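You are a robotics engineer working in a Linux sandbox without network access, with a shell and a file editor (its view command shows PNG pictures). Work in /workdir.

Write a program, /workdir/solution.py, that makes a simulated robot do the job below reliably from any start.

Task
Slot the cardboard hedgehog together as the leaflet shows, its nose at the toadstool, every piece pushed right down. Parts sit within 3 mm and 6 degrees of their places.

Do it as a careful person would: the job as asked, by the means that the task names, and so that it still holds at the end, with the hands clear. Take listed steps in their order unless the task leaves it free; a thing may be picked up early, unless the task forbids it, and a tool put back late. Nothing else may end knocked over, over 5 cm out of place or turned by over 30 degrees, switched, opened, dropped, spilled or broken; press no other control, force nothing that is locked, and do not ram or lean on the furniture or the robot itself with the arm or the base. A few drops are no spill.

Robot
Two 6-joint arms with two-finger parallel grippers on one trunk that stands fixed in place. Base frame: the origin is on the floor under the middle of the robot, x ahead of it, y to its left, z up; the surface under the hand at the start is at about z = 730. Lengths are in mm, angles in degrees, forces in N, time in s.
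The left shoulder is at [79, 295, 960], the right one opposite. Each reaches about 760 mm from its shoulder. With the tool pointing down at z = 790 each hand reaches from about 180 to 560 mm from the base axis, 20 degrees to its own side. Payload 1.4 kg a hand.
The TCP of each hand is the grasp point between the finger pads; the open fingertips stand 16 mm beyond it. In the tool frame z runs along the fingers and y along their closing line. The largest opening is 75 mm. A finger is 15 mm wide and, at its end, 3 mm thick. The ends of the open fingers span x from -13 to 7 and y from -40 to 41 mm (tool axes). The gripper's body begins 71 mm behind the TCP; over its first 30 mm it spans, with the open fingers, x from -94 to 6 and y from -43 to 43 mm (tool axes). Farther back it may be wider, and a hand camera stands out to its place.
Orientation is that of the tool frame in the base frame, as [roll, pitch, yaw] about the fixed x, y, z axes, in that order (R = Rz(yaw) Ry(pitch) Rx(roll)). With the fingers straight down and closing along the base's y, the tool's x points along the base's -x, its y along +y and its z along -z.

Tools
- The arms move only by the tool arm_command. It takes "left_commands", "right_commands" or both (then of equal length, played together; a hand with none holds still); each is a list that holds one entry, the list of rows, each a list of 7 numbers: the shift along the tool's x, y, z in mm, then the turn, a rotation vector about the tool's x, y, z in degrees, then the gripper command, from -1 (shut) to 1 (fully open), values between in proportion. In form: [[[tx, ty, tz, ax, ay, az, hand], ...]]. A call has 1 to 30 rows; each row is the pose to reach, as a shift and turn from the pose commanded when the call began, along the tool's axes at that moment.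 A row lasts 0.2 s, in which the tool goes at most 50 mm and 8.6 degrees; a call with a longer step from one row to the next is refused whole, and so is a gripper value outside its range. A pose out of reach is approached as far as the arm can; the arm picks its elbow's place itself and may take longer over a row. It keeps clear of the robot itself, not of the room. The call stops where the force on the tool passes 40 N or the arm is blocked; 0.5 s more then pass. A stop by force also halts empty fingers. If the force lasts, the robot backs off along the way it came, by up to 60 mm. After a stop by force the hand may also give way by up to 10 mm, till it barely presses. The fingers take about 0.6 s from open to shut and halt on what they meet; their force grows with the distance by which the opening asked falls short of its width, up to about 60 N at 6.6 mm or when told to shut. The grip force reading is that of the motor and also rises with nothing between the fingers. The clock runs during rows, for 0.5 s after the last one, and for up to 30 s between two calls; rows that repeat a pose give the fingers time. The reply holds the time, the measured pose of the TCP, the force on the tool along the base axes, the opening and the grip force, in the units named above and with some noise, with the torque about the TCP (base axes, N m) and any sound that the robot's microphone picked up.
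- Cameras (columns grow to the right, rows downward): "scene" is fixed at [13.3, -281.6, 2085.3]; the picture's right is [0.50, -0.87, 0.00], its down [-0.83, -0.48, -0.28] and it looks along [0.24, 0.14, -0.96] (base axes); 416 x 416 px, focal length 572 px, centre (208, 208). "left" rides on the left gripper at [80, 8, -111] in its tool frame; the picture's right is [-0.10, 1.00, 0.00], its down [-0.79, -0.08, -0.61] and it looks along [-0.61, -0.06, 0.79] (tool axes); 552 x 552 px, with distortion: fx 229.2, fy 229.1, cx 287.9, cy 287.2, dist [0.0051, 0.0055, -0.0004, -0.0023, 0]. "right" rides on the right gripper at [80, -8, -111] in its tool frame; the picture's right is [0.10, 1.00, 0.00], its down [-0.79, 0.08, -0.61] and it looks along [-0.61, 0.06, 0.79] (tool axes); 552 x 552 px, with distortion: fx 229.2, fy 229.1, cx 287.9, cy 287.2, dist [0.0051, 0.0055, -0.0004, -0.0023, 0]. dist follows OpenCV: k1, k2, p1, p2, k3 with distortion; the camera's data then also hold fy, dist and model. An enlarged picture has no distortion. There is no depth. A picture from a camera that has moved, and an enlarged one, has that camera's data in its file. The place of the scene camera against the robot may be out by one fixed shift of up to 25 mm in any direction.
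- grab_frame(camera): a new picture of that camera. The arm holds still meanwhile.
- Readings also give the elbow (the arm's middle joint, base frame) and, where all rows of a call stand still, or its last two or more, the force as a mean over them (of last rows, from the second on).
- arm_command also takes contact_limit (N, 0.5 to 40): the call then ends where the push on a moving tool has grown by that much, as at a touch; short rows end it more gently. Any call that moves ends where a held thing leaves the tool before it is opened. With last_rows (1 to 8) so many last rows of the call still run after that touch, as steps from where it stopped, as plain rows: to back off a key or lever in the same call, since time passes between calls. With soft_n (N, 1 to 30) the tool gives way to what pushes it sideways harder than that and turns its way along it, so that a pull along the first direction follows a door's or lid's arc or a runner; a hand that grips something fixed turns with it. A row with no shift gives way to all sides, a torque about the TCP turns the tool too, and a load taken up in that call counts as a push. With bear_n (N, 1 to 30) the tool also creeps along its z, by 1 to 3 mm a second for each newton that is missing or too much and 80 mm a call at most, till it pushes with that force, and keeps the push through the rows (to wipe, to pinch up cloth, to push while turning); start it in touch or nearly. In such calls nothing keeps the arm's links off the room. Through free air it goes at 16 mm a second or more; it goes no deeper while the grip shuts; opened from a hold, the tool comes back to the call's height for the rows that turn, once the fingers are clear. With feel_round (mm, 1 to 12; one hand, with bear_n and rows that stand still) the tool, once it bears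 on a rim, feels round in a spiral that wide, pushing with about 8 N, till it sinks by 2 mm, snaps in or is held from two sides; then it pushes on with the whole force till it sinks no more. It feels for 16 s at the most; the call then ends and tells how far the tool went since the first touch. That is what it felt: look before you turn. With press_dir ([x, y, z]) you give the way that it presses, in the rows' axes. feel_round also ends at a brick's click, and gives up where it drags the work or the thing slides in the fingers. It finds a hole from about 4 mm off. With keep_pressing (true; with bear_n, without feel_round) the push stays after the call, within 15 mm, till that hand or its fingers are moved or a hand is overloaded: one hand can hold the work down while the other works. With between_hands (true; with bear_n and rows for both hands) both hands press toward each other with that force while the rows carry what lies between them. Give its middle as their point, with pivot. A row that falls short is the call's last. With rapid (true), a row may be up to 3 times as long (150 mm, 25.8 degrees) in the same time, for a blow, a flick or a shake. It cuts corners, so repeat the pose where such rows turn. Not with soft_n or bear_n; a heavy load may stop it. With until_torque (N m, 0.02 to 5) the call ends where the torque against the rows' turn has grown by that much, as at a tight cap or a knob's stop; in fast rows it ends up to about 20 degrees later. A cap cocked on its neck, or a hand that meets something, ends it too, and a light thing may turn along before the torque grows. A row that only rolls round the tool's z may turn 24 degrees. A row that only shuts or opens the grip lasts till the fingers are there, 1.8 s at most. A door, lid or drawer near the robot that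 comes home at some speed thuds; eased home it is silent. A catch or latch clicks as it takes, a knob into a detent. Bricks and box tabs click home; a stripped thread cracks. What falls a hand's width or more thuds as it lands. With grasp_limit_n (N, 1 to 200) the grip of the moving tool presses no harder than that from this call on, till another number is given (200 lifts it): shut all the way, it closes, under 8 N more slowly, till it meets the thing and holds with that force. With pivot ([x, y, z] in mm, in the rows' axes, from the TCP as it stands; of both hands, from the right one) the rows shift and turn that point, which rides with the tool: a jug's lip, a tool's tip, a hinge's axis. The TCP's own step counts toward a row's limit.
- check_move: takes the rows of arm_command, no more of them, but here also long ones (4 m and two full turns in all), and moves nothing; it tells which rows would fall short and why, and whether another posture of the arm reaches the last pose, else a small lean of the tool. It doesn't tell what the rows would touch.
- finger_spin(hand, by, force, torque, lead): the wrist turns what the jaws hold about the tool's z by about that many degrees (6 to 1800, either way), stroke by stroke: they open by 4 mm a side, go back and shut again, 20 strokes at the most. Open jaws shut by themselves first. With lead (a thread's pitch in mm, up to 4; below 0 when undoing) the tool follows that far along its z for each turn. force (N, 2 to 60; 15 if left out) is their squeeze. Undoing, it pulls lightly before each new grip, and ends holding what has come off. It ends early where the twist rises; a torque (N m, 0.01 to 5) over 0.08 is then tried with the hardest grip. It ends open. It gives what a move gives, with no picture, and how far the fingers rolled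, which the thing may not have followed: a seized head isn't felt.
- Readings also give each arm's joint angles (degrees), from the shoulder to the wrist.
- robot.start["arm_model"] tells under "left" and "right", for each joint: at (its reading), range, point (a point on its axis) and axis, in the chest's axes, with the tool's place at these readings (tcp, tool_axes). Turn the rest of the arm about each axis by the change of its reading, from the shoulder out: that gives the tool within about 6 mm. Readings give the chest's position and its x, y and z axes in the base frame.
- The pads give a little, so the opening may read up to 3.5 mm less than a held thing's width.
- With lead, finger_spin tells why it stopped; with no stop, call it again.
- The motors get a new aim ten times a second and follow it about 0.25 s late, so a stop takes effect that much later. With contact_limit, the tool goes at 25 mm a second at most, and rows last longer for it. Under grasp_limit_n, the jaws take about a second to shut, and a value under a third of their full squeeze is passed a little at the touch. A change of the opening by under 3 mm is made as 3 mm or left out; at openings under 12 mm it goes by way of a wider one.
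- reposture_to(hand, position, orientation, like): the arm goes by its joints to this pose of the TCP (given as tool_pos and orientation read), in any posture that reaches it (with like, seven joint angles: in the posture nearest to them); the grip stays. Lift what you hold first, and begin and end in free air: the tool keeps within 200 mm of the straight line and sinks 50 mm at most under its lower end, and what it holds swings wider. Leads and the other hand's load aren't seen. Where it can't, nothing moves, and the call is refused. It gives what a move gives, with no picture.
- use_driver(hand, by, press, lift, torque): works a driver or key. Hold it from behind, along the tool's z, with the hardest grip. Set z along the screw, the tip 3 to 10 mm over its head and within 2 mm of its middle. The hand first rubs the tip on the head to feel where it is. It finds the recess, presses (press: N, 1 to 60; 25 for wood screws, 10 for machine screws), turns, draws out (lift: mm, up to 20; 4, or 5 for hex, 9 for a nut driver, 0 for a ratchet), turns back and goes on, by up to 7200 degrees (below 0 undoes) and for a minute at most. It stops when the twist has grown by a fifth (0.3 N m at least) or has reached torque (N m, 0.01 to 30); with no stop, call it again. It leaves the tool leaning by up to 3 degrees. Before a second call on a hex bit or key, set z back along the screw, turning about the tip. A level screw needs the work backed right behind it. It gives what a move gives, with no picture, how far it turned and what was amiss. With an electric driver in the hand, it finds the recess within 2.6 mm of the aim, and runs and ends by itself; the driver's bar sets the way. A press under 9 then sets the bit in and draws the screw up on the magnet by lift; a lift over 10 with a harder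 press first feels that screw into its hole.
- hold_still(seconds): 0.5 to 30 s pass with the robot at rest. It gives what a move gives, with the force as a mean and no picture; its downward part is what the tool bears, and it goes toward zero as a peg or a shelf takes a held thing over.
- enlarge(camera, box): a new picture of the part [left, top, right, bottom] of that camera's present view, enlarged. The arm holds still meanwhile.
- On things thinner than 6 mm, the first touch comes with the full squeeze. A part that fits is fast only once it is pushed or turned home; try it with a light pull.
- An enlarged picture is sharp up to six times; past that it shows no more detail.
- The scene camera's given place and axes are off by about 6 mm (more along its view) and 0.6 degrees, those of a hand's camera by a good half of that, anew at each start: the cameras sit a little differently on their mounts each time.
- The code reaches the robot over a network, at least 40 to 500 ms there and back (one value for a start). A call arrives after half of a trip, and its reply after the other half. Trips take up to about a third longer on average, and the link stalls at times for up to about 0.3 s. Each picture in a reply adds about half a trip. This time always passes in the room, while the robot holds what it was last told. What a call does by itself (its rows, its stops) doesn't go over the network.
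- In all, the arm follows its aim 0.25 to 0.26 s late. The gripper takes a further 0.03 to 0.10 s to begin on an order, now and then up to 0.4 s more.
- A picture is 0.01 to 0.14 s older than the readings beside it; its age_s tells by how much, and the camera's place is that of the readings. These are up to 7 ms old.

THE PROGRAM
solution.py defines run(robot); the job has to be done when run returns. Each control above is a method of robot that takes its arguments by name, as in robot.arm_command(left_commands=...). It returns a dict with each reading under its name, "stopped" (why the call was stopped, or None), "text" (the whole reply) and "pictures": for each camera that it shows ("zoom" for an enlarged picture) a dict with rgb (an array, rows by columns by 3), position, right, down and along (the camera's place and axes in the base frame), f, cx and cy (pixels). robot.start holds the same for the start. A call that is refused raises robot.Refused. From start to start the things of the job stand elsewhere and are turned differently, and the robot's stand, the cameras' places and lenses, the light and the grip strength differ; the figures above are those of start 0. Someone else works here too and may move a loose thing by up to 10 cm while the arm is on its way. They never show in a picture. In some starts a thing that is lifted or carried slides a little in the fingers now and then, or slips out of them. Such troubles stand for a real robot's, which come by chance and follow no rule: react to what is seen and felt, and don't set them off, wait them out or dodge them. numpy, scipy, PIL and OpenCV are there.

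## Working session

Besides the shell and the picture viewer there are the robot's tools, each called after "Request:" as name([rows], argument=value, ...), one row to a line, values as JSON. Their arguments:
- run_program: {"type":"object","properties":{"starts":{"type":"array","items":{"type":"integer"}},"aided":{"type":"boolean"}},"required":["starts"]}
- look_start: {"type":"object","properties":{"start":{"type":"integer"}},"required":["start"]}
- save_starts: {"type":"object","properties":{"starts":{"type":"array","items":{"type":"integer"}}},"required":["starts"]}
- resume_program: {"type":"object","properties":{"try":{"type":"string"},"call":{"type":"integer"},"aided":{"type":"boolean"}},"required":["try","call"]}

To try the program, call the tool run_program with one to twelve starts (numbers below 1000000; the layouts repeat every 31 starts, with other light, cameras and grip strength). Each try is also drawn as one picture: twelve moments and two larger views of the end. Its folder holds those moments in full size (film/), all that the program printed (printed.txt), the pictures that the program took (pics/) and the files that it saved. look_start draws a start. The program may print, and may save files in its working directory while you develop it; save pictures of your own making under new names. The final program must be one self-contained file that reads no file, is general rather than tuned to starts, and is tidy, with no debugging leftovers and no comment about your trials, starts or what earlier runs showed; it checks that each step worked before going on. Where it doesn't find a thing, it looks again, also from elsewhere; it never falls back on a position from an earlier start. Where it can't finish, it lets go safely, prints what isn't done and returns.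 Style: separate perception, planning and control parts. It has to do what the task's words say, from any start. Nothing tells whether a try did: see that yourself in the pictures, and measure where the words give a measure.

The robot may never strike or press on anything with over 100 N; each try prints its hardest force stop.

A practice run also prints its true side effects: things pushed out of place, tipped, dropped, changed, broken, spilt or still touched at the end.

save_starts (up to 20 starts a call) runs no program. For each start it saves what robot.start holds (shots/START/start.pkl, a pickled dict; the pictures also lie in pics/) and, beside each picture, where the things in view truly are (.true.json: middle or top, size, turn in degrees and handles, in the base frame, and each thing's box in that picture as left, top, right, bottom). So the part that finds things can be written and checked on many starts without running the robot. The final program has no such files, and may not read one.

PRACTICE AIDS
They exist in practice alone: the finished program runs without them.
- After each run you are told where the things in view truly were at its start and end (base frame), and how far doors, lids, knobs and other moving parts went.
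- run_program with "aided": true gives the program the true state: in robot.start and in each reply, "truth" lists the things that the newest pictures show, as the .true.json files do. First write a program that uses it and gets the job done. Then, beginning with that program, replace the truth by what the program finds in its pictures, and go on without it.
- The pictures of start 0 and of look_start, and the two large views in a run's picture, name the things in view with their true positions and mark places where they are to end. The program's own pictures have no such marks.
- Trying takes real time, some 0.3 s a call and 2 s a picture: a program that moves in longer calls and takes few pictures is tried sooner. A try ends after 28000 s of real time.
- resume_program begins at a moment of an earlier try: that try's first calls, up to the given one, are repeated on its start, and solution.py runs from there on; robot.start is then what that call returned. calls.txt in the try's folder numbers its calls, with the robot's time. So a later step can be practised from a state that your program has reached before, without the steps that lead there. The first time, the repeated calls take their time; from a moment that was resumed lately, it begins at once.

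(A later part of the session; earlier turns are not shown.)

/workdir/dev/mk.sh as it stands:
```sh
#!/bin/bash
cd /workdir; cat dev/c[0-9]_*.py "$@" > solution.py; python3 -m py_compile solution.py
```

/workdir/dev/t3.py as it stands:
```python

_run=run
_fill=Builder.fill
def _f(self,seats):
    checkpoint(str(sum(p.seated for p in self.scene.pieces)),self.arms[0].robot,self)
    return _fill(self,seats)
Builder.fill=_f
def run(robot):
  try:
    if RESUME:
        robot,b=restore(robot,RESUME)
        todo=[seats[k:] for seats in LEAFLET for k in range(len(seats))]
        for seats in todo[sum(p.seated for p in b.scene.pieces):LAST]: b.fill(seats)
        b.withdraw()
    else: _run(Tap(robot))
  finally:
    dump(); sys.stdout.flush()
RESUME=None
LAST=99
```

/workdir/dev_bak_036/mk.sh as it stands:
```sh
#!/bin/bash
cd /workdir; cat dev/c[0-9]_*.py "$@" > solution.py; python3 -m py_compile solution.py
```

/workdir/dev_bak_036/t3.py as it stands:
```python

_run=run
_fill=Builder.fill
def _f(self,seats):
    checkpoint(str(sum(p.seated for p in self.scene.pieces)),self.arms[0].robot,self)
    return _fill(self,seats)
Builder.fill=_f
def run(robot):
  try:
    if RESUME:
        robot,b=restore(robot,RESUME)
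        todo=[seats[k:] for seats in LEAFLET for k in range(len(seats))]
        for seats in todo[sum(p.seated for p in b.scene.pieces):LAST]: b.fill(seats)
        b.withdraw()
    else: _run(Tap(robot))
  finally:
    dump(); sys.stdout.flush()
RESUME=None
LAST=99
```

Request:
run_program(starts=[555981,697826,125719,342240,743624,150427,687453,536831,657784,288185,639127,954397])

```text
start 555981: the program ran to its end; ended at 723 s after 561 calls; force stops 0; side effects: none; picture: runs/036_start555981/film.png
truly, at the start (base frame, mm): leg arch middle [500.0, 260.0, 778.0], turned -90.0 degrees; leg arch middle [500.0, -360.0, 778.0], turned -90.0 degrees; hedgehog flank middle [350.0, -43.0, 773.0], turned -90.0 degrees; hedgehog flank middle [295.0, -43.0, 773.0], turned -90.0 degrees; yellow spiny rib middle [500.0, 170.0, 777.0], turned -90.0 degrees; orange spiny rib middle [500.0, 125.0, 781.0], turned -90.0 degrees; red spiny rib middle [335.0, 215.0, 785.0], turned -90.0 degrees; brown spiny rib middle [335.0, 125.0, 788.0], turned -90.0 degrees; brown spiny rib middle [335.0, -315.0, 788.0], turned -90.0 degrees; red spiny rib middle [335.0, -225.0, 785.0], turned -90.0 degrees; orange spiny rib middle [500.0, -270.0, 781.0], turned -90.0 degrees; yellow spiny rib middle [335.0, -270.0, 777.0], turned -90.0 degrees; ear piece middle [500.0, 215.0, 775.0], turned -90.0 degrees; nose piece middle [500.0, -225.0, 767.0], turned -90.0 degrees; card apple middle [335.0, -360.0, 783.0], turned 0.0 degrees; card toadstool middle [335.0, 260.0, 776.0], turned 0.0 degrees
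truly, at the end (base frame, mm): leg arch middle [474.0, -4.0, 785.0], turned -90.0 degrees; leg arch middle [475.0, -119.0, 785.0], turned -90.0 degrees; hedgehog flank middle [485.0, -43.0, 813.0], turned -90.0 degrees; hedgehog flank middle [463.0, -43.0, 813.0], turned -90.0 degrees; yellow spiny rib middle [474.0, 8.0, 832.0], turned -90.0 degrees; orange spiny rib middle [474.0, -15.0, 836.0], turned -90.0 degrees; red spiny rib middle [474.0, -39.0, 840.0], turned -90.0 degrees; brown spiny rib middle [475.0, -61.0, 844.0], turned -90.0 degrees; brown spiny rib middle [475.0, -84.0, 844.0], turned -90.0 degrees; red spiny rib middle [474.0, -108.0, 840.0], turned -90.0 degrees; orange spiny rib middle [474.0, -130.0, 836.0], turned -90.0 degrees; yellow spiny rib middle [475.0, -153.0, 832.0], turned -90.0 degrees; ear piece middle [473.0, 31.0, 833.0], turned -90.0 degrees; nose piece middle [473.0, 74.0, 814.0], turned -90.0 degrees; card apple middle [475.0, -73.0, 885.0], turned 90.0 degrees; card toadstool middle [428.0, 62.0, 783.0], turned -90.0 degrees
The hedgehog is complete.

start 697826: the program ran to its end; ended at 869 s after 568 calls; force stops 0; side effects: none; picture: runs/036_start697826/film.png
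truly, at the start (base frame, mm): leg arch middle [500.0, 160.0, 778.0], turned -90.0 degrees; leg arch middle [500.0, -460.0, 778.0], turned -90.0 degrees; hedgehog flank middle [350.0, -143.0, 773.0], turned -90.0 degrees; hedgehog flank middle [295.0, -143.0, 773.0], turned -90.0 degrees; yellow spiny rib middle [500.0, 70.0, 777.0], turned -90.0 degrees; orange spiny rib middle [500.0, 25.0, 781.0], turned -90.0 degrees; red spiny rib middle [335.0, 115.0, 785.0], turned -90.0 degrees; brown spiny rib middle [335.0, 25.0, 788.0], turned -90.0 degrees; brown spiny rib middle [335.0, -415.0, 788.0], turned -90.0 degrees; red spiny rib middle [335.0, -325.0, 785.0], turned -90.0 degrees; orange spiny rib middle [500.0, -370.0, 781.0], turned -90.0 degrees; yellow spiny rib middle [335.0, -370.0, 777.0], turned -90.0 degrees; ear piece middle [500.0, 115.0, 775.0], turned -90.0 degrees; nose piece middle [500.0, -325.0, 767.0], turned -90.0 degrees; card apple middle [335.0, -460.0, 783.0], turned 0.0 degrees; card toadstool middle [335.0, 160.0, 776.0], turned 0.0 degrees
truly, at the end (base frame, mm): leg arch middle [474.0, -103.0, 785.0], turned -90.0 degrees; leg arch middle [474.0, -218.0, 785.0], turned -90.0 degrees; hedgehog flank middle [463.0, -142.0, 813.0], turned -90.0 degrees; hedgehog flank middle [485.0, -142.0, 813.0], turned -90.0 degrees; yellow spiny rib middle [474.0, -92.0, 832.0], turned -90.0 degrees; orange spiny rib middle [474.0, -115.0, 836.0], turned -90.0 degrees; red spiny rib middle [474.0, -138.0, 840.0], turned -90.0 degrees; brown spiny rib middle [474.0, -161.0, 844.0], turned -89.0 degrees; brown spiny rib middle [474.0, -184.0, 844.0], turned -90.0 degrees; red spiny rib middle [474.0, -207.0, 840.0], turned -90.0 degrees;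 orange spiny rib middle [475.0, -230.0, 836.0], turned -90.0 degrees; yellow spiny rib middle [475.0, -253.0, 832.0], turned -90.0 degrees; ear piece middle [473.0, -69.0, 833.0], turned -90.0 degrees; nose piece middle [473.0, -25.0, 814.0], turned -90.0 degrees; card apple middle [474.0, -172.0, 885.0], turned -89.0 degrees; card toadstool middle [427.0, -37.0, 783.0], turned -90.0 degrees
The hedgehog is complete.

start 125719: the program ran to its end; ended at 1046 s after 582 calls; force stops 0; side effects: none; picture: runs/036_start125719/film.png
truly, at the start (base frame, mm): leg arch middle [550.0, 210.0, 778.0], turned -90.0 degrees; leg arch middle [550.0, -410.0, 778.0], turned -90.0 degrees; hedgehog flank middle [400.0, -93.0, 773.0], turned -90.0 degrees; hedgehog flank middle [345.0, -93.0, 773.0], turned -90.0 degrees; yellow spiny rib middle [550.0, 120.0, 777.0], turned -90.0 degrees; orange spiny rib middle [550.0, 75.0, 781.0], turned -90.0 degrees; red spiny rib middle [385.0, 165.0, 785.0], turned -90.0 degrees; brown spiny rib middle [385.0, 75.0, 788.0], turned -90.0 degrees; brown spiny rib middle [385.0, -365.0, 788.0], turned -90.0 degrees; red spiny rib middle [385.0, -275.0, 785.0], turned -90.0 degrees; orange spiny rib middle [550.0, -320.0, 781.0], turned -90.0 degrees; yellow spiny rib middle [385.0, -320.0, 777.0], turned -90.0 degrees; ear piece middle [550.0, 165.0, 775.0], turned -90.0 degrees; nose piece middle [550.0, -275.0, 767.0], turned -90.0 degrees; card apple middle [385.0, -410.0, 783.0], turned 0.0 degrees; card toadstool middle [385.0, 210.0, 776.0], turned 0.0 degrees
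truly, at the end (base frame, mm): leg arch middle [523.0, -53.0, 785.0], turned -90.0 degrees; leg arch middle [523.0, -168.0, 785.0], turned -90.0 degrees; hedgehog flank middle [511.0, -92.0, 813.0], turned -90.0 degrees; hedgehog flank middle [533.0, -92.0, 813.0], turned -90.0 degrees; yellow spiny rib middle [522.0, -41.0, 832.0], turned -90.0 degrees; orange spiny rib middle [522.0, -64.0, 836.0], turned -90.0 degrees; red spiny rib middle [523.0, -156.0, 840.0], turned -90.0 degrees; brown spiny rib middle [522.0, -110.0, 844.0], turned -89.0 degrees; brown spiny rib middle [522.0, -133.0, 844.0], turned -90.0 degrees; red spiny rib middle [522.0, -87.0, 840.0], turned -90.0 degrees; orange spiny rib middle [523.0, -179.0, 836.0], turned -90.0 degrees; yellow spiny rib middle [523.0, -202.0, 832.0], turned -90.0 degrees; ear piece middle [522.0, -18.0, 833.0], turned -90.0 degrees; nose piece middle [522.0, 25.0, 814.0], turned -90.0 degrees; card apple middle [522.0, -122.0, 885.0], turned 91.0 degrees; card toadstool middle [476.0, 13.0, 783.0], turned -90.0 degrees
The hedgehog is complete.

start 342240: the program ran to its end; ended at 792 s after 605 calls; force stops 0; side effects: none; picture: runs/036_start342240/film.png
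truly, at the start (base frame, mm): leg arch middle [450.0, 210.0, 778.0], turned -90.0 degrees; leg arch middle [450.0, -410.0, 778.0], turned -90.0 degrees; hedgehog flank middle [300.0, -93.0, 773.0], turned -90.0 degrees; hedgehog flank middle [245.0, -93.0, 773.0], turned -90.0 degrees; yellow spiny rib middle [450.0, 120.0, 777.0], turned -90.0 degrees; orange spiny rib middle [450.0, 75.0, 781.0], turned -90.0 degrees; red spiny rib middle [285.0, 165.0, 785.0], turned -90.0 degrees; brown spiny rib middle [285.0, 75.0, 788.0], turned -90.0 degrees; brown spiny rib middle [285.0, -365.0, 788.0], turned -90.0 degrees; red spiny rib middle [285.0, -275.0, 785.0], turned -90.0 degrees; orange spiny rib middle [450.0, -320.0, 781.0], turned -90.0 degrees; yellow spiny rib middle [285.0, -320.0, 777.0], turned -90.0 degrees; ear piece middle [450.0, 165.0, 775.0], turned -90.0 degrees; nose piece middle [450.0, -275.0, 767.0], turned -90.0 degrees; card apple middle [285.0, -410.0, 783.0], turned 0.0 degrees; card toadstool middle [285.0, 210.0, 776.0], turned 0.0 degrees
truly, at the end (base frame, mm): leg arch middle [425.0, -54.0, 785.0], turned -90.0 degrees; leg arch middle [425.0, -169.0, 785.0], turned -90.0 degrees; hedgehog flank middle [436.0, -93.0, 813.0], turned -90.0 degrees; hedgehog flank middle [414.0, -93.0, 813.0], turned -90.0 degrees; yellow spiny rib middle [425.0, -42.0, 832.0], turned -89.0 degrees; orange spiny rib middle [425.0, -65.0, 836.0], turned -90.0 degrees; red spiny rib middle [424.0, -157.0, 840.0], turned -90.0 degrees; brown spiny rib middle [425.0, -111.0, 844.0], turned -90.0 degrees; brown spiny rib middle [425.0, -134.0, 844.0], turned -90.0 degrees; red spiny rib middle [425.0, -88.0, 840.0], turned -90.0 degrees; orange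 spiny rib middle [424.0, -180.0, 836.0], turned -90.0 degrees; yellow spiny rib middle [425.0, -203.0, 832.0], turned -90.0 degrees; ear piece middle [425.0, -19.0, 833.0], turned -90.0 degrees; nose piece middle [425.0, 24.0, 814.0], turned -90.0 degrees; card apple middle [425.0, -122.0, 885.0], turned -89.0 degrees; card toadstool middle [378.0, 12.0, 783.0], turned -90.0 degrees
The hedgehog is complete.

start 743624: the program ran to its end; ended at 869 s after 578 calls; force stops 0; side effects: none; picture: runs/036_start743624/film.png
truly, at the start (base frame, mm): leg arch middle [500.0, 260.0, 778.0], turned -90.0 degrees; leg arch middle [500.0, -360.0, 778.0], turned -90.0 degrees; hedgehog flank middle [350.0, -43.0, 773.0], turned -90.0 degrees; hedgehog flank middle [295.0, -43.0, 773.0], turned -90.0 degrees; yellow spiny rib middle [500.0, 170.0, 777.0], turned -90.0 degrees; orange spiny rib middle [500.0, 125.0, 781.0], turned -90.0 degrees; red spiny rib middle [335.0, 215.0, 785.0], turned -90.0 degrees; brown spiny rib middle [335.0, 125.0, 788.0], turned -90.0 degrees; brown spiny rib middle [335.0, -315.0, 788.0], turned -90.0 degrees; red spiny rib middle [335.0, -225.0, 785.0], turned -90.0 degrees; orange spiny rib middle [500.0, -270.0, 781.0], turned -90.0 degrees; yellow spiny rib middle [335.0, -270.0, 777.0], turned -90.0 degrees; ear piece middle [500.0, 215.0, 775.0], turned -90.0 degrees; nose piece middle [500.0, -225.0, 767.0], turned -90.0 degrees; card apple middle [335.0, -360.0, 783.0], turned 0.0 degrees; card toadstool middle [335.0, 260.0, 776.0], turned 0.0 degrees
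truly, at the end (base frame, mm): leg arch middle [475.0, -4.0, 785.0], turned -90.0 degrees; leg arch middle [475.0, -119.0, 785.0], turned -90.0 degrees; hedgehog flank middle [486.0, -43.0, 813.0], turned -90.0 degrees; hedgehog flank middle [464.0, -43.0, 813.0], turned -90.0 degrees; yellow spiny rib middle [475.0, 8.0, 832.0], turned -90.0 degrees; orange spiny rib middle [475.0, -15.0, 836.0], turned -89.0 degrees; red spiny rib middle [475.0, -38.0, 840.0], turned -90.0 degrees; brown spiny rib middle [475.0, -61.0, 844.0], turned -90.0 degrees; brown spiny rib middle [475.0, -84.0, 844.0], turned -90.0 degrees; red spiny rib middle [475.0, -107.0, 840.0], turned -90.0 degrees; orange spiny rib middle [474.0, -130.0, 836.0], turned -90.0 degrees; yellow spiny rib middle [474.0, -153.0, 832.0], turned -90.0 degrees; ear piece middle [475.0, 31.0, 833.0], turned -90.0 degrees; nose piece middle [475.0, 74.0, 814.0], turned -90.0 degrees; card apple middle [475.0, -73.0, 885.0], turned 90.0 degrees; card toadstool middle [428.0, 62.0, 783.0], turned -90.0 degrees
The hedgehog is complete.

start 150427: the program ran to its end; ended at 815 s after 603 calls; force stops 0; side effects: none; picture: runs/036_start150427/film.png
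truly, at the start (base frame, mm): leg arch middle [450.0, 210.0, 778.0], turned -90.0 degrees; leg arch middle [450.0, -410.0, 778.0], turned -90.0 degrees; hedgehog flank middle [300.0, -93.0, 773.0], turned -90.0 degrees; hedgehog flank middle [245.0, -93.0, 773.0], turned -90.0 degrees; yellow spiny rib middle [450.0, 120.0, 777.0], turned -90.0 degrees; orange spiny rib middle [450.0, 75.0, 781.0], turned -90.0 degrees; red spiny rib middle [285.0, 165.0, 785.0], turned -90.0 degrees; brown spiny rib middle [285.0, 75.0, 788.0], turned -90.0 degrees; brown spiny rib middle [285.0, -365.0, 788.0], turned -90.0 degrees; red spiny rib middle [285.0, -275.0, 785.0], turned -90.0 degrees; orange spiny rib middle [450.0, -320.0, 781.0], turned -90.0 degrees; yellow spiny rib middle [285.0, -320.0, 777.0], turned -90.0 degrees; ear piece middle [450.0, 165.0, 775.0], turned -90.0 degrees; nose piece middle [450.0, -275.0, 767.0], turned -90.0 degrees; card apple middle [285.0, -410.0, 783.0], turned 0.0 degrees; card toadstool middle [285.0, 210.0, 776.0], turned 0.0 degrees
truly, at the end (base frame, mm): leg arch middle [424.0, -53.0, 785.0], turned -90.0 degrees; leg arch middle [424.0, -168.0, 785.0], turned -90.0 degrees; hedgehog flank middle [413.0, -93.0, 813.0], turned -90.0 degrees; hedgehog flank middle [435.0, -93.0, 813.0], turned -90.0 degrees; yellow spiny rib middle [424.0, -42.0, 832.0], turned -90.0 degrees; orange spiny rib middle [424.0, -65.0, 836.0], turned -90.0 degrees; red spiny rib middle [424.0, -157.0, 840.0], turned -90.0 degrees; brown spiny rib middle [424.0, -111.0, 844.0], turned -90.0 degrees; brown spiny rib middle [424.0, -134.0, 844.0], turned -90.0 degrees; red spiny rib middle [424.0, -88.0, 840.0], turned -90.0 degrees; orange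 spiny rib middle [424.0, -180.0, 836.0], turned -90.0 degrees; yellow spiny rib middle [424.0, -203.0, 832.0], turned -90.0 degrees; ear piece middle [425.0, -19.0, 833.0], turned -90.0 degrees; nose piece middle [425.0, 24.0, 814.0], turned -90.0 degrees; card apple middle [424.0, -122.0, 885.0], turned -90.0 degrees; card toadstool middle [377.0, 13.0, 783.0], turned -90.0 degrees
The hedgehog is complete.

start 687453: the program ran to its end; ended at 947 s after 619 calls; force stops 0; side effects: none; picture: runs/036_start687453/film.png
truly, at the start (base frame, mm): leg arch middle [450.0, 260.0, 778.0], turned -90.0 degrees; leg arch middle [450.0, -360.0, 778.0], turned -90.0 degrees; hedgehog flank middle [300.0, -43.0, 773.0], turned -90.0 degrees; hedgehog flank middle [245.0, -43.0, 773.0], turned -90.0 degrees; yellow spiny rib middle [450.0, 170.0, 777.0], turned -90.0 degrees; orange spiny rib middle [450.0, 125.0, 781.0], turned -90.0 degrees; red spiny rib middle [285.0, 215.0, 785.0], turned -90.0 degrees; brown spiny rib middle [285.0, 125.0, 788.0], turned -90.0 degrees; brown spiny rib middle [285.0, -315.0, 788.0], turned -90.0 degrees; red spiny rib middle [285.0, -225.0, 785.0], turned -90.0 degrees; orange spiny rib middle [450.0, -270.0, 781.0], turned -90.0 degrees; yellow spiny rib middle [285.0, -270.0, 777.0], turned -90.0 degrees; ear piece middle [450.0, 215.0, 775.0], turned -90.0 degrees; nose piece middle [450.0, -225.0, 767.0], turned -90.0 degrees; card apple middle [285.0, -360.0, 783.0], turned 0.0 degrees; card toadstool middle [285.0, 260.0, 776.0], turned 0.0 degrees
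truly, at the end (base frame, mm): leg arch middle [425.0, -3.0, 785.0], turned -90.0 degrees; leg arch middle [425.0, -119.0, 785.0], turned -90.0 degrees; hedgehog flank middle [414.0, -43.0, 813.0], turned -90.0 degrees; hedgehog flank middle [436.0, -43.0, 813.0], turned -90.0 degrees; yellow spiny rib middle [425.0, 8.0, 832.0], turned -90.0 degrees; orange spiny rib middle [425.0, -15.0, 836.0], turned -90.0 degrees; red spiny rib middle [425.0, -38.0, 840.0], turned -90.0 degrees; brown spiny rib middle [424.0, -84.0, 844.0], turned -90.0 degrees; brown spiny rib middle [424.0, -61.0, 844.0], turned -90.0 degrees; red spiny rib middle [425.0, -107.0, 840.0], turned -90.0 degrees; orange spiny rib middle [425.0, -130.0, 836.0], turned -90.0 degrees; yellow spiny rib middle [424.0, -153.0, 832.0], turned -90.0 degrees; ear piece middle [425.0, 31.0, 833.0], turned -90.0 degrees; nose piece middle [425.0, 74.0, 814.0], turned -90.0 degrees; card apple middle [424.0, -73.0, 885.0], turned 90.0 degrees; card toadstool middle [378.0, 63.0, 783.0], turned -90.0 degrees
The hedgehog is complete.

start 536831: the program ran to its end; ended at 833 s after 619 calls; force stops 0; side effects: none; picture: runs/036_start536831/film.png
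truly, at the start (base frame, mm): leg arch middle [450.0, 260.0, 778.0], turned -90.0 degrees; leg arch middle [450.0, -360.0, 778.0], turned -90.0 degrees; hedgehog flank middle [300.0, -43.0, 773.0], turned -90.0 degrees; hedgehog flank middle [245.0, -43.0, 773.0], turned -90.0 degrees; yellow spiny rib middle [450.0, 170.0, 777.0], turned -90.0 degrees; orange spiny rib middle [450.0, 125.0, 781.0], turned -90.0 degrees; red spiny rib middle [285.0, 215.0, 785.0], turned -90.0 degrees; brown spiny rib middle [285.0, 125.0, 788.0], turned -90.0 degrees; brown spiny rib middle [285.0, -315.0, 788.0], turned -90.0 degrees; red spiny rib middle [285.0, -225.0, 785.0], turned -90.0 degrees; orange spiny rib middle [450.0, -270.0, 781.0], turned -90.0 degrees; yellow spiny rib middle [285.0, -270.0, 777.0], turned -90.0 degrees; ear piece middle [450.0, 215.0, 775.0], turned -90.0 degrees; nose piece middle [450.0, -225.0, 767.0], turned -90.0 degrees; card apple middle [285.0, -360.0, 783.0], turned 0.0 degrees; card toadstool middle [285.0, 260.0, 776.0], turned 0.0 degrees
truly, at the end (base frame, mm): leg arch middle [425.0, -4.0, 785.0], turned -90.0 degrees; leg arch middle [425.0, -119.0, 785.0], turned -90.0 degrees; hedgehog flank middle [414.0, -43.0, 813.0], turned -90.0 degrees; hedgehog flank middle [436.0, -43.0, 813.0], turned -90.0 degrees; yellow spiny rib middle [425.0, 8.0, 832.0], turned -90.0 degrees; orange spiny rib middle [425.0, -15.0, 836.0], turned -90.0 degrees; red spiny rib middle [425.0, -38.0, 840.0], turned -90.0 degrees; brown spiny rib middle [424.0, -61.0, 844.0], turned -90.0 degrees; brown spiny rib middle [424.0, -84.0, 844.0], turned -90.0 degrees; red spiny rib middle [424.0, -107.0, 840.0], turned -90.0 degrees; orange spiny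 rib middle [424.0, -130.0, 836.0], turned -90.0 degrees; yellow spiny rib middle [424.0, -153.0, 832.0], turned -90.0 degrees; ear piece middle [425.0, 31.0, 833.0], turned -90.0 degrees; nose piece middle [426.0, 74.0, 814.0], turned -90.0 degrees; card apple middle [424.0, -73.0, 885.0], turned 90.0 degrees; card toadstool middle [378.0, 62.0, 783.0], turned -90.0 degrees
The hedgehog is complete.

start 657784: the program ran to its end; ended at 829 s after 565 calls; force stops 0; side effects: none; picture: runs/036_start657784/film.png
truly, at the start (base frame, mm): leg arch middle [500.0, 260.0, 778.0], turned -90.0 degrees; leg arch middle [500.0, -360.0, 778.0], turned -90.0 degrees; hedgehog flank middle [350.0, -43.0, 773.0], turned -90.0 degrees; hedgehog flank middle [295.0, -43.0, 773.0], turned -90.0 degrees; yellow spiny rib middle [500.0, 170.0, 777.0], turned -90.0 degrees; orange spiny rib middle [500.0, 125.0, 781.0], turned -90.0 degrees; red spiny rib middle [335.0, 215.0, 785.0], turned -90.0 degrees; brown spiny rib middle [335.0, 125.0, 788.0], turned -90.0 degrees; brown spiny rib middle [335.0, -315.0, 788.0], turned -90.0 degrees; red spiny rib middle [335.0, -225.0, 785.0], turned -90.0 degrees; orange spiny rib middle [500.0, -270.0, 781.0], turned -90.0 degrees; yellow spiny rib middle [335.0, -270.0, 777.0], turned -90.0 degrees; ear piece middle [500.0, 215.0, 775.0], turned -90.0 degrees; nose piece middle [500.0, -225.0, 767.0], turned -90.0 degrees; card apple middle [335.0, -360.0, 783.0], turned 0.0 degrees; card toadstool middle [335.0, 260.0, 776.0], turned 0.0 degrees
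truly, at the end (base frame, mm): leg arch middle [474.0, -3.0, 785.0], turned -90.0 degrees; leg arch middle [474.0, -119.0, 785.0], turned -90.0 degrees; hedgehog flank middle [485.0, -43.0, 813.0], turned -90.0 degrees; hedgehog flank middle [463.0, -43.0, 813.0], turned -90.0 degrees; yellow spiny rib middle [474.0, 8.0, 832.0], turned -90.0 degrees; orange spiny rib middle [474.0, -15.0, 836.0], turned -90.0 degrees; red spiny rib middle [474.0, -38.0, 840.0], turned -90.0 degrees; brown spiny rib middle [474.0, -61.0, 844.0], turned -90.0 degrees; brown spiny rib middle [474.0, -84.0, 844.0], turned -90.0 degrees; red spiny rib middle [474.0, -107.0, 840.0], turned -90.0 degrees; orange spiny rib middle [474.0, -130.0, 836.0], turned -90.0 degrees; yellow spiny rib middle [475.0, -153.0, 832.0], turned -90.0 degrees; ear piece middle [474.0, 31.0, 833.0], turned -90.0 degrees; nose piece middle [474.0, 74.0, 814.0], turned -90.0 degrees; card apple middle [474.0, -72.0, 885.0], turned 90.0 degrees; card toadstool middle [428.0, 62.0, 783.0], turned -90.0 degrees
The hedgehog is complete.

start 288185: the program ran to its end; ended at 920 s after 598 calls; force stops 0; side effects: none; picture: runs/036_start288185/film.png
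truly, at the start (base frame, mm): leg arch middle [500.0, 260.0, 778.0], turned -90.0 degrees; leg arch middle [500.0, -360.0, 778.0], turned -90.0 degrees; hedgehog flank middle [350.0, -43.0, 773.0], turned -90.0 degrees; hedgehog flank middle [295.0, -43.0, 773.0], turned -90.0 degrees; yellow spiny rib middle [500.0, 170.0, 777.0], turned -90.0 degrees; orange spiny rib middle [500.0, 125.0, 781.0], turned -90.0 degrees; red spiny rib middle [335.0, 215.0, 785.0], turned -90.0 degrees; brown spiny rib middle [335.0, 125.0, 788.0], turned -90.0 degrees; brown spiny rib middle [335.0, -315.0, 788.0], turned -90.0 degrees; red spiny rib middle [335.0, -225.0, 785.0], turned -90.0 degrees; orange spiny rib middle [500.0, -270.0, 781.0], turned -90.0 degrees; yellow spiny rib middle [335.0, -270.0, 777.0], turned -90.0 degrees; ear piece middle [500.0, 215.0, 775.0], turned -90.0 degrees; nose piece middle [500.0, -225.0, 767.0], turned -90.0 degrees; card apple middle [335.0, -360.0, 783.0], turned 0.0 degrees; card toadstool middle [335.0, 260.0, 776.0], turned 0.0 degrees
truly, at the end (base frame, mm): leg arch middle [474.0, -4.0, 785.0], turned -90.0 degrees; leg arch middle [474.0, -119.0, 785.0], turned -90.0 degrees; hedgehog flank middle [485.0, -43.0, 813.0], turned -90.0 degrees; hedgehog flank middle [463.0, -43.0, 813.0], turned -90.0 degrees; yellow spiny rib middle [474.0, 8.0, 832.0], turned -90.0 degrees; orange spiny rib middle [474.0, -15.0, 836.0], turned -90.0 degrees; red spiny rib middle [474.0, -38.0, 840.0], turned -90.0 degrees; brown spiny rib middle [474.0, -61.0, 844.0], turned -90.0 degrees; brown spiny rib middle [474.0, -84.0, 844.0], turned -90.0 degrees; red spiny rib middle [474.0, -107.0, 840.0], turned -90.0 degrees; orange spiny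 rib middle [474.0, -130.0, 836.0], turned -90.0 degrees; yellow spiny rib middle [474.0, -153.0, 832.0], turned -90.0 degrees; ear piece middle [474.0, 31.0, 833.0], turned -90.0 degrees; nose piece middle [475.0, 74.0, 814.0], turned -89.0 degrees; card apple middle [474.0, -73.0, 885.0], turned 90.0 degrees; card toadstool middle [428.0, 62.0, 783.0], turned -90.0 degrees
The hedgehog is complete.

start 639127: the program ran to its end; ended at 963 s after 655 calls; force stops 0; side effects: none; picture: runs/036_start639127/film.png
truly, at the start (base frame, mm): leg arch middle [450.0, 210.0, 778.0], turned -90.0 degrees; leg arch middle [450.0, -410.0, 778.0], turned -90.0 degrees; hedgehog flank middle [300.0, -93.0, 773.0], turned -90.0 degrees; hedgehog flank middle [245.0, -93.0, 773.0], turned -90.0 degrees; yellow spiny rib middle [450.0, 120.0, 777.0], turned -90.0 degrees; orange spiny rib middle [450.0, 75.0, 781.0], turned -90.0 degrees; red spiny rib middle [285.0, 165.0, 785.0], turned -90.0 degrees; brown spiny rib middle [285.0, 75.0, 788.0], turned -90.0 degrees; brown spiny rib middle [285.0, -365.0, 788.0], turned -90.0 degrees; red spiny rib middle [285.0, -275.0, 785.0], turned -90.0 degrees; orange spiny rib middle [450.0, -320.0, 781.0], turned -90.0 degrees; yellow spiny rib middle [285.0, -320.0, 777.0], turned -90.0 degrees; ear piece middle [450.0, 165.0, 775.0], turned -90.0 degrees; nose piece middle [450.0, -275.0, 767.0], turned -90.0 degrees; card apple middle [285.0, -410.0, 783.0], turned 0.0 degrees; card toadstool middle [285.0, 210.0, 776.0], turned 0.0 degrees
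truly, at the end (base frame, mm): leg arch middle [425.0, -54.0, 785.0], turned -90.0 degrees; leg arch middle [425.0, -169.0, 785.0], turned -90.0 degrees; hedgehog flank middle [300.0, -93.0, 773.0], turned -90.0 degrees; hedgehog flank middle [245.0, -76.0, 773.0], turned -90.0 degrees; yellow spiny rib middle [450.0, 120.0, 777.0], turned -90.0 degrees; orange spiny rib middle [450.0, 75.0, 781.0], turned -90.0 degrees; red spiny rib middle [285.0, 165.0, 785.0], turned -90.0 degrees; brown spiny rib middle [285.0, 75.0, 788.0], turned -90.0 degrees; brown spiny rib middle [285.0, -365.0, 788.0], turned -90.0 degrees; red spiny rib middle [285.0, -275.0, 785.0], turned -90.0 degrees; orange spiny rib middle [450.0, -320.0, 781.0], turned -90.0 degrees; yellow spiny rib middle [285.0, -320.0, 777.0], turned -90.0 degrees; ear piece middle [450.0, 165.0, 775.0], turned -90.0 degrees; nose piece middle [450.0, -275.0, 767.0], turned -90.0 degrees; card apple middle [285.0, -410.0, 783.0], turned 0.0 degrees; meadow plinth middle [425.0, -100.0, 759.0], turned -90.0 degrees
Trying again, because the flank won't go in.
Trying again, because the flank won't go in.
Trying again, because the flank won't go in.
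Stopped, because the flank won't go in.
Not fitted: flank, flank, brown rib, brown rib, red rib, red rib, orange rib, orange rib, yellow rib, yellow rib, nose, ears, toadstool, apple

start 954397: the program ran to its end; ended at 311 s after 207 calls; force stops 1, the hardest at 40 N; side effects: hog side is still touched; picture: runs/036_start954397/film.png
truly, at the start (base frame, mm): leg arch middle [450.0, 210.0, 778.0], turned -90.0 degrees; leg arch middle [450.0, -410.0, 778.0], turned -90.0 degrees; hedgehog flank middle [300.0, -93.0, 773.0], turned -90.0 degrees; hedgehog flank middle [245.0, -93.0, 773.0], turned -90.0 degrees; yellow spiny rib middle [450.0, 120.0, 777.0], turned -90.0 degrees; orange spiny rib middle [450.0, 75.0, 781.0], turned -90.0 degrees; red spiny rib middle [285.0, 165.0, 785.0], turned -90.0 degrees; brown spiny rib middle [285.0, 75.0, 788.0], turned -90.0 degrees; brown spiny rib middle [285.0, -365.0, 788.0], turned -90.0 degrees; red spiny rib middle [285.0, -275.0, 785.0], turned -90.0 degrees; orange spiny rib middle [450.0, -320.0, 781.0], turned -90.0 degrees; yellow spiny rib middle [285.0, -320.0, 777.0], turned -90.0 degrees; ear piece middle [450.0, 165.0, 775.0], turned -90.0 degrees; nose piece middle [450.0, -275.0, 767.0], turned -90.0 degrees; card apple middle [285.0, -410.0, 783.0], turned 0.0 degrees; card toadstool middle [285.0, 210.0, 776.0], turned 0.0 degrees
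truly, at the end (base frame, mm): leg arch middle [425.0, -53.0, 785.0], turned -90.0 degrees; leg arch middle [425.0, -168.0, 785.0], turned -90.0 degrees; hedgehog flank middle [300.0, -93.0, 773.0], turned -90.0 degrees; hedgehog flank middle [367.0, -267.0, 955.0], turned -175.0 degrees; yellow spiny rib middle [450.0, 120.0, 777.0], turned -90.0 degrees; orange spiny rib middle [450.0, 75.0, 781.0], turned -90.0 degrees; red spiny rib middle [285.0, 165.0, 785.0], turned -90.0 degrees; brown spiny rib middle [285.0, 75.0, 788.0], turned -90.0 degrees; brown spiny rib middle [285.0, -365.0, 788.0], turned -90.0 degrees; red spiny rib middle [285.0, -275.0, 785.0], turned -90.0 degrees; orange spiny rib middle [450.0, -320.0, 781.0], turned -90.0 degrees; yellow spiny rib middle [285.0, -320.0, 777.0], turned -90.0 degrees; ear piece middle [450.0, 165.0, 775.0], turned -90.0 degrees; nose piece middle [450.0, -275.0, 767.0], turned -90.0 degrees; card apple middle [285.0, -410.0, 783.0], turned 0.0 degrees; card toadstool middle [285.0, 210.0, 776.0], turned 0.0 degrees
Stopped, because the right arm was held up (stopped in row 11 (right hand): the force on the tool passed its limit at 40 N (the readings are from after the stop); the commanded pose is now the measured one).
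Not fitted: flank, flank, brown rib, brown rib, red rib, red rib, orange rib, orange rib, yellow rib, yellow rib, nose, ears, toadstool, apple
```

View /workdir/runs/036_start954397/film.png

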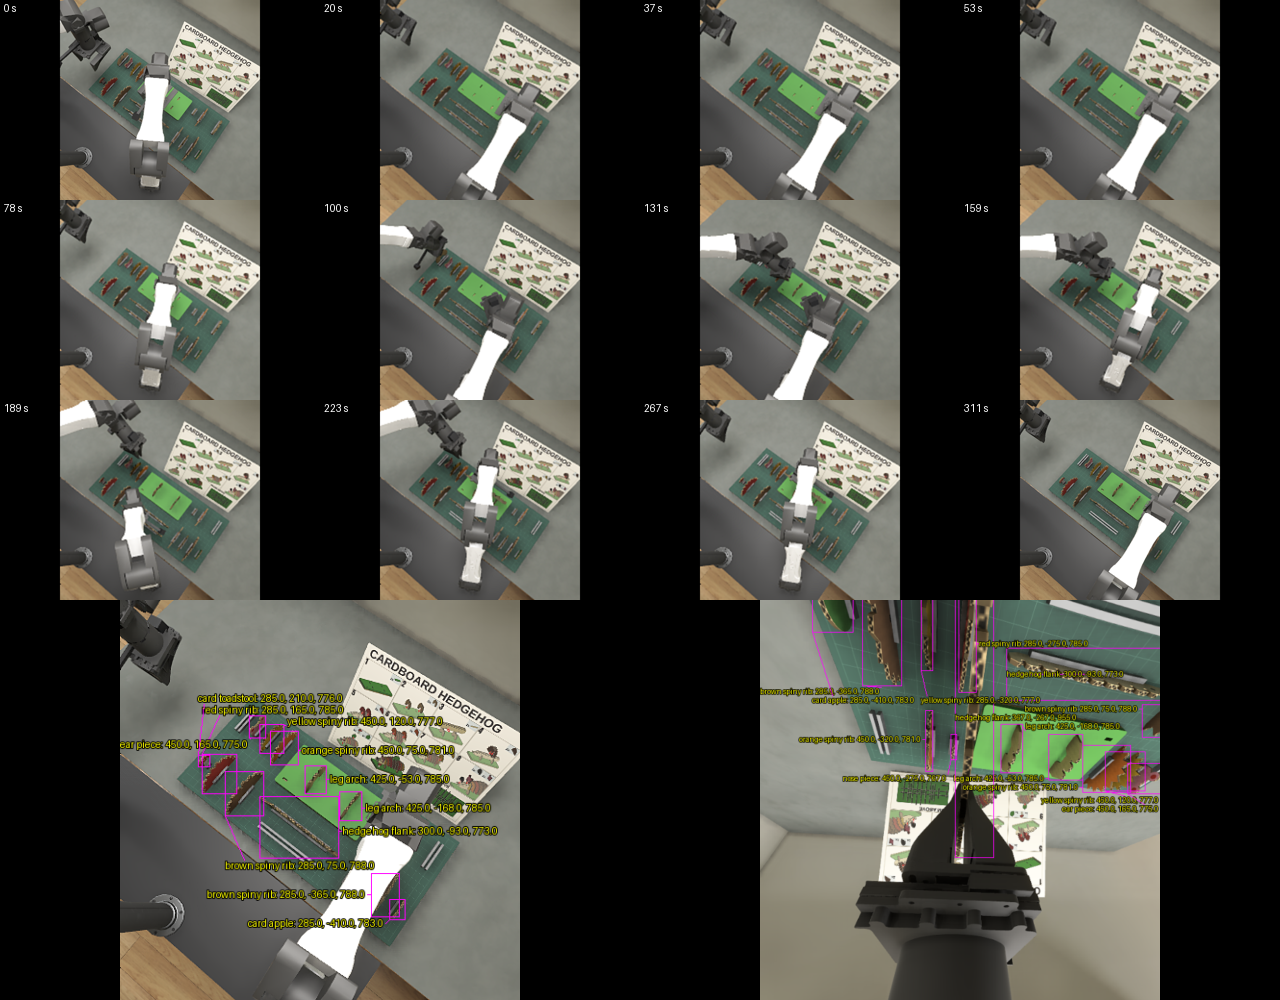

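View /workdir/runs/036_start639127/film.png

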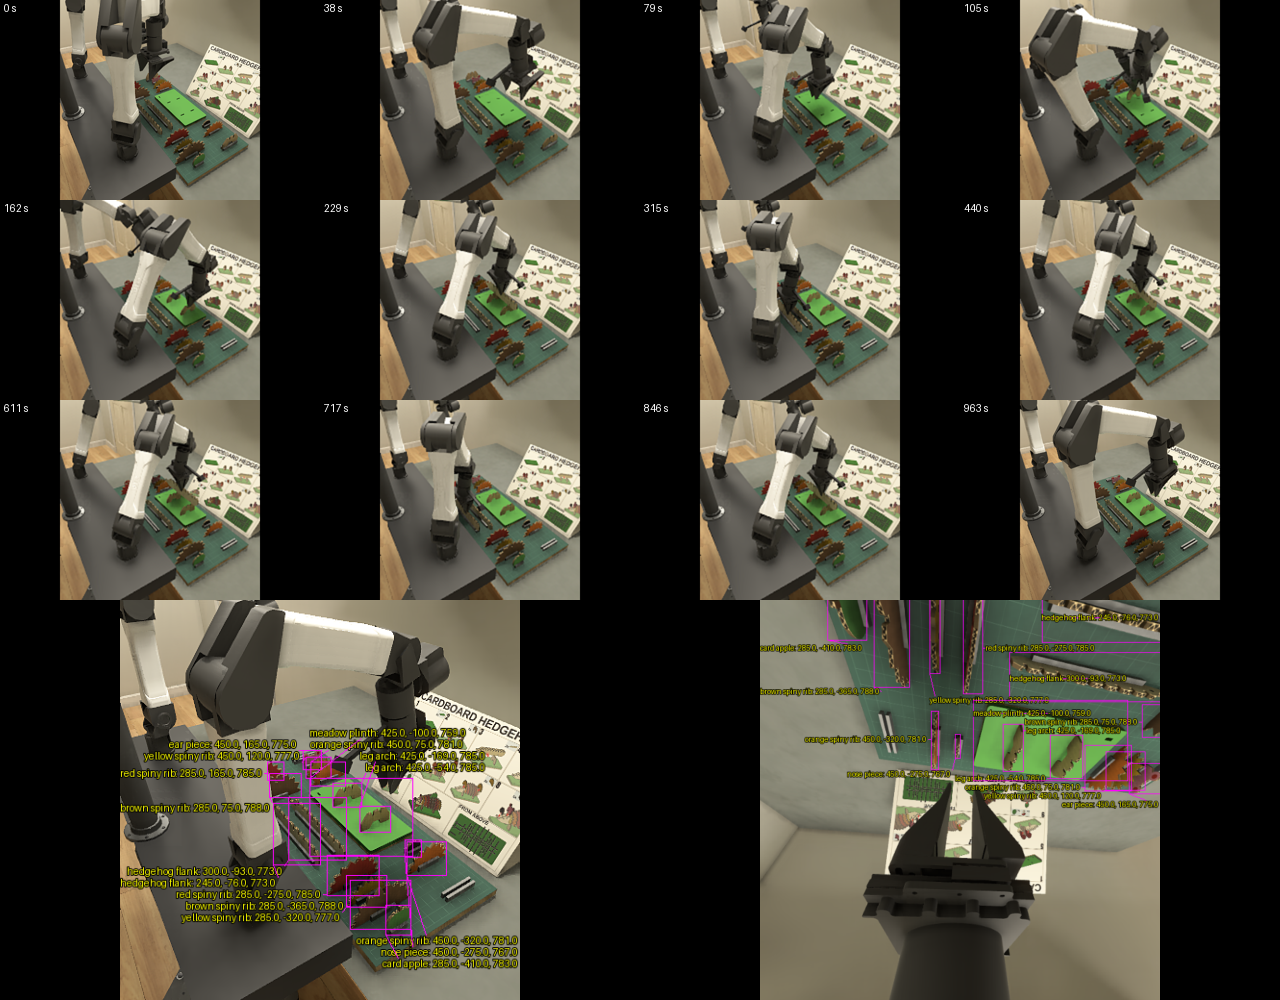

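```bash
cd /workdir; ls runs/036_start954397 runs/036_start954397/pics | tail -22; tail -45 runs/036_start954397/calls.txt | cut -c1-220
```

```text
196_zoom.json
196_zoom.png
197_right.json
197_right.png
198_zoom.json
198_zoom.png
199_zoom.json
199_zoom.png
201_right.json
201_right.png
210_right.json
210_right.png
217_right.json
217_right.png
222_right.json
222_right.png
226_right.json
226_right.png
230_right.json
230_right.png
234_right.json
234_right.png
163 243.3 s arm_command
164 247.0 s arm_command
165 249.0 s arm_command
166 249.2 s enlarge
167 249.5 s grab_frame
168 249.8 s enlarge
169 250.1 s enlarge
170 251.8 s arm_command
171 252.0 s grab_frame
172 253.6 s arm_command
173 254.9 s arm_command
174 258.6 s arm_command
175 260.6 s arm_command
176 261.7 s arm_command
177 267.5 s arm_command
178 271.0 s arm_command
179 271.1 s grab_frame
180 273.2 s arm_command
181 274.4 s arm_command
182 275.7 s arm_command
183 277.0 s arm_command
184 278.2 s arm_command
185 279.5 s arm_command
186 279.7 s grab_frame
187 281.1 s arm_command
188 282.4 s arm_command
189 283.6 s arm_command
190 283.8 s grab_frame
191 285.2 s arm_command
192 286.5 s arm_command
193 287.5 s arm_command
194 287.7 s grab_frame
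195 288.9 s arm_command
196 290.0 s arm_command
197 291.1 s arm_command
198 291.2 s grab_frame
199 292.4 s arm_command
200 293.5 s arm_command
201 294.6 s arm_command
202 294.7 s grab_frame
203 296.1 s arm_command
204 301.0 s arm_command
205 304.2 s arm_command
206 309.7 s arm_command
207 311.0 s arm_command
```

```bash
cd /workdir; cat > dev/t4.py <<'E'
LEAFLET=LEAFLET[:2]
E
dev/mk.sh dev/h.py dev/t3.py dev/t4.py; python3 - <<'E'
import random
random.seed()
s=[x for x in random.sample(range(1000,1000000),400) if x%31 in (0,15)][:10]; print(s,[x%31 for x in s])
E
```

```text
[793305, 673180, 399140, 10106, 809038, 304621, 345696, 79763, 351633, 420282] [15, 15, 15, 0, 0, 15, 15, 0, 0, 15]
```

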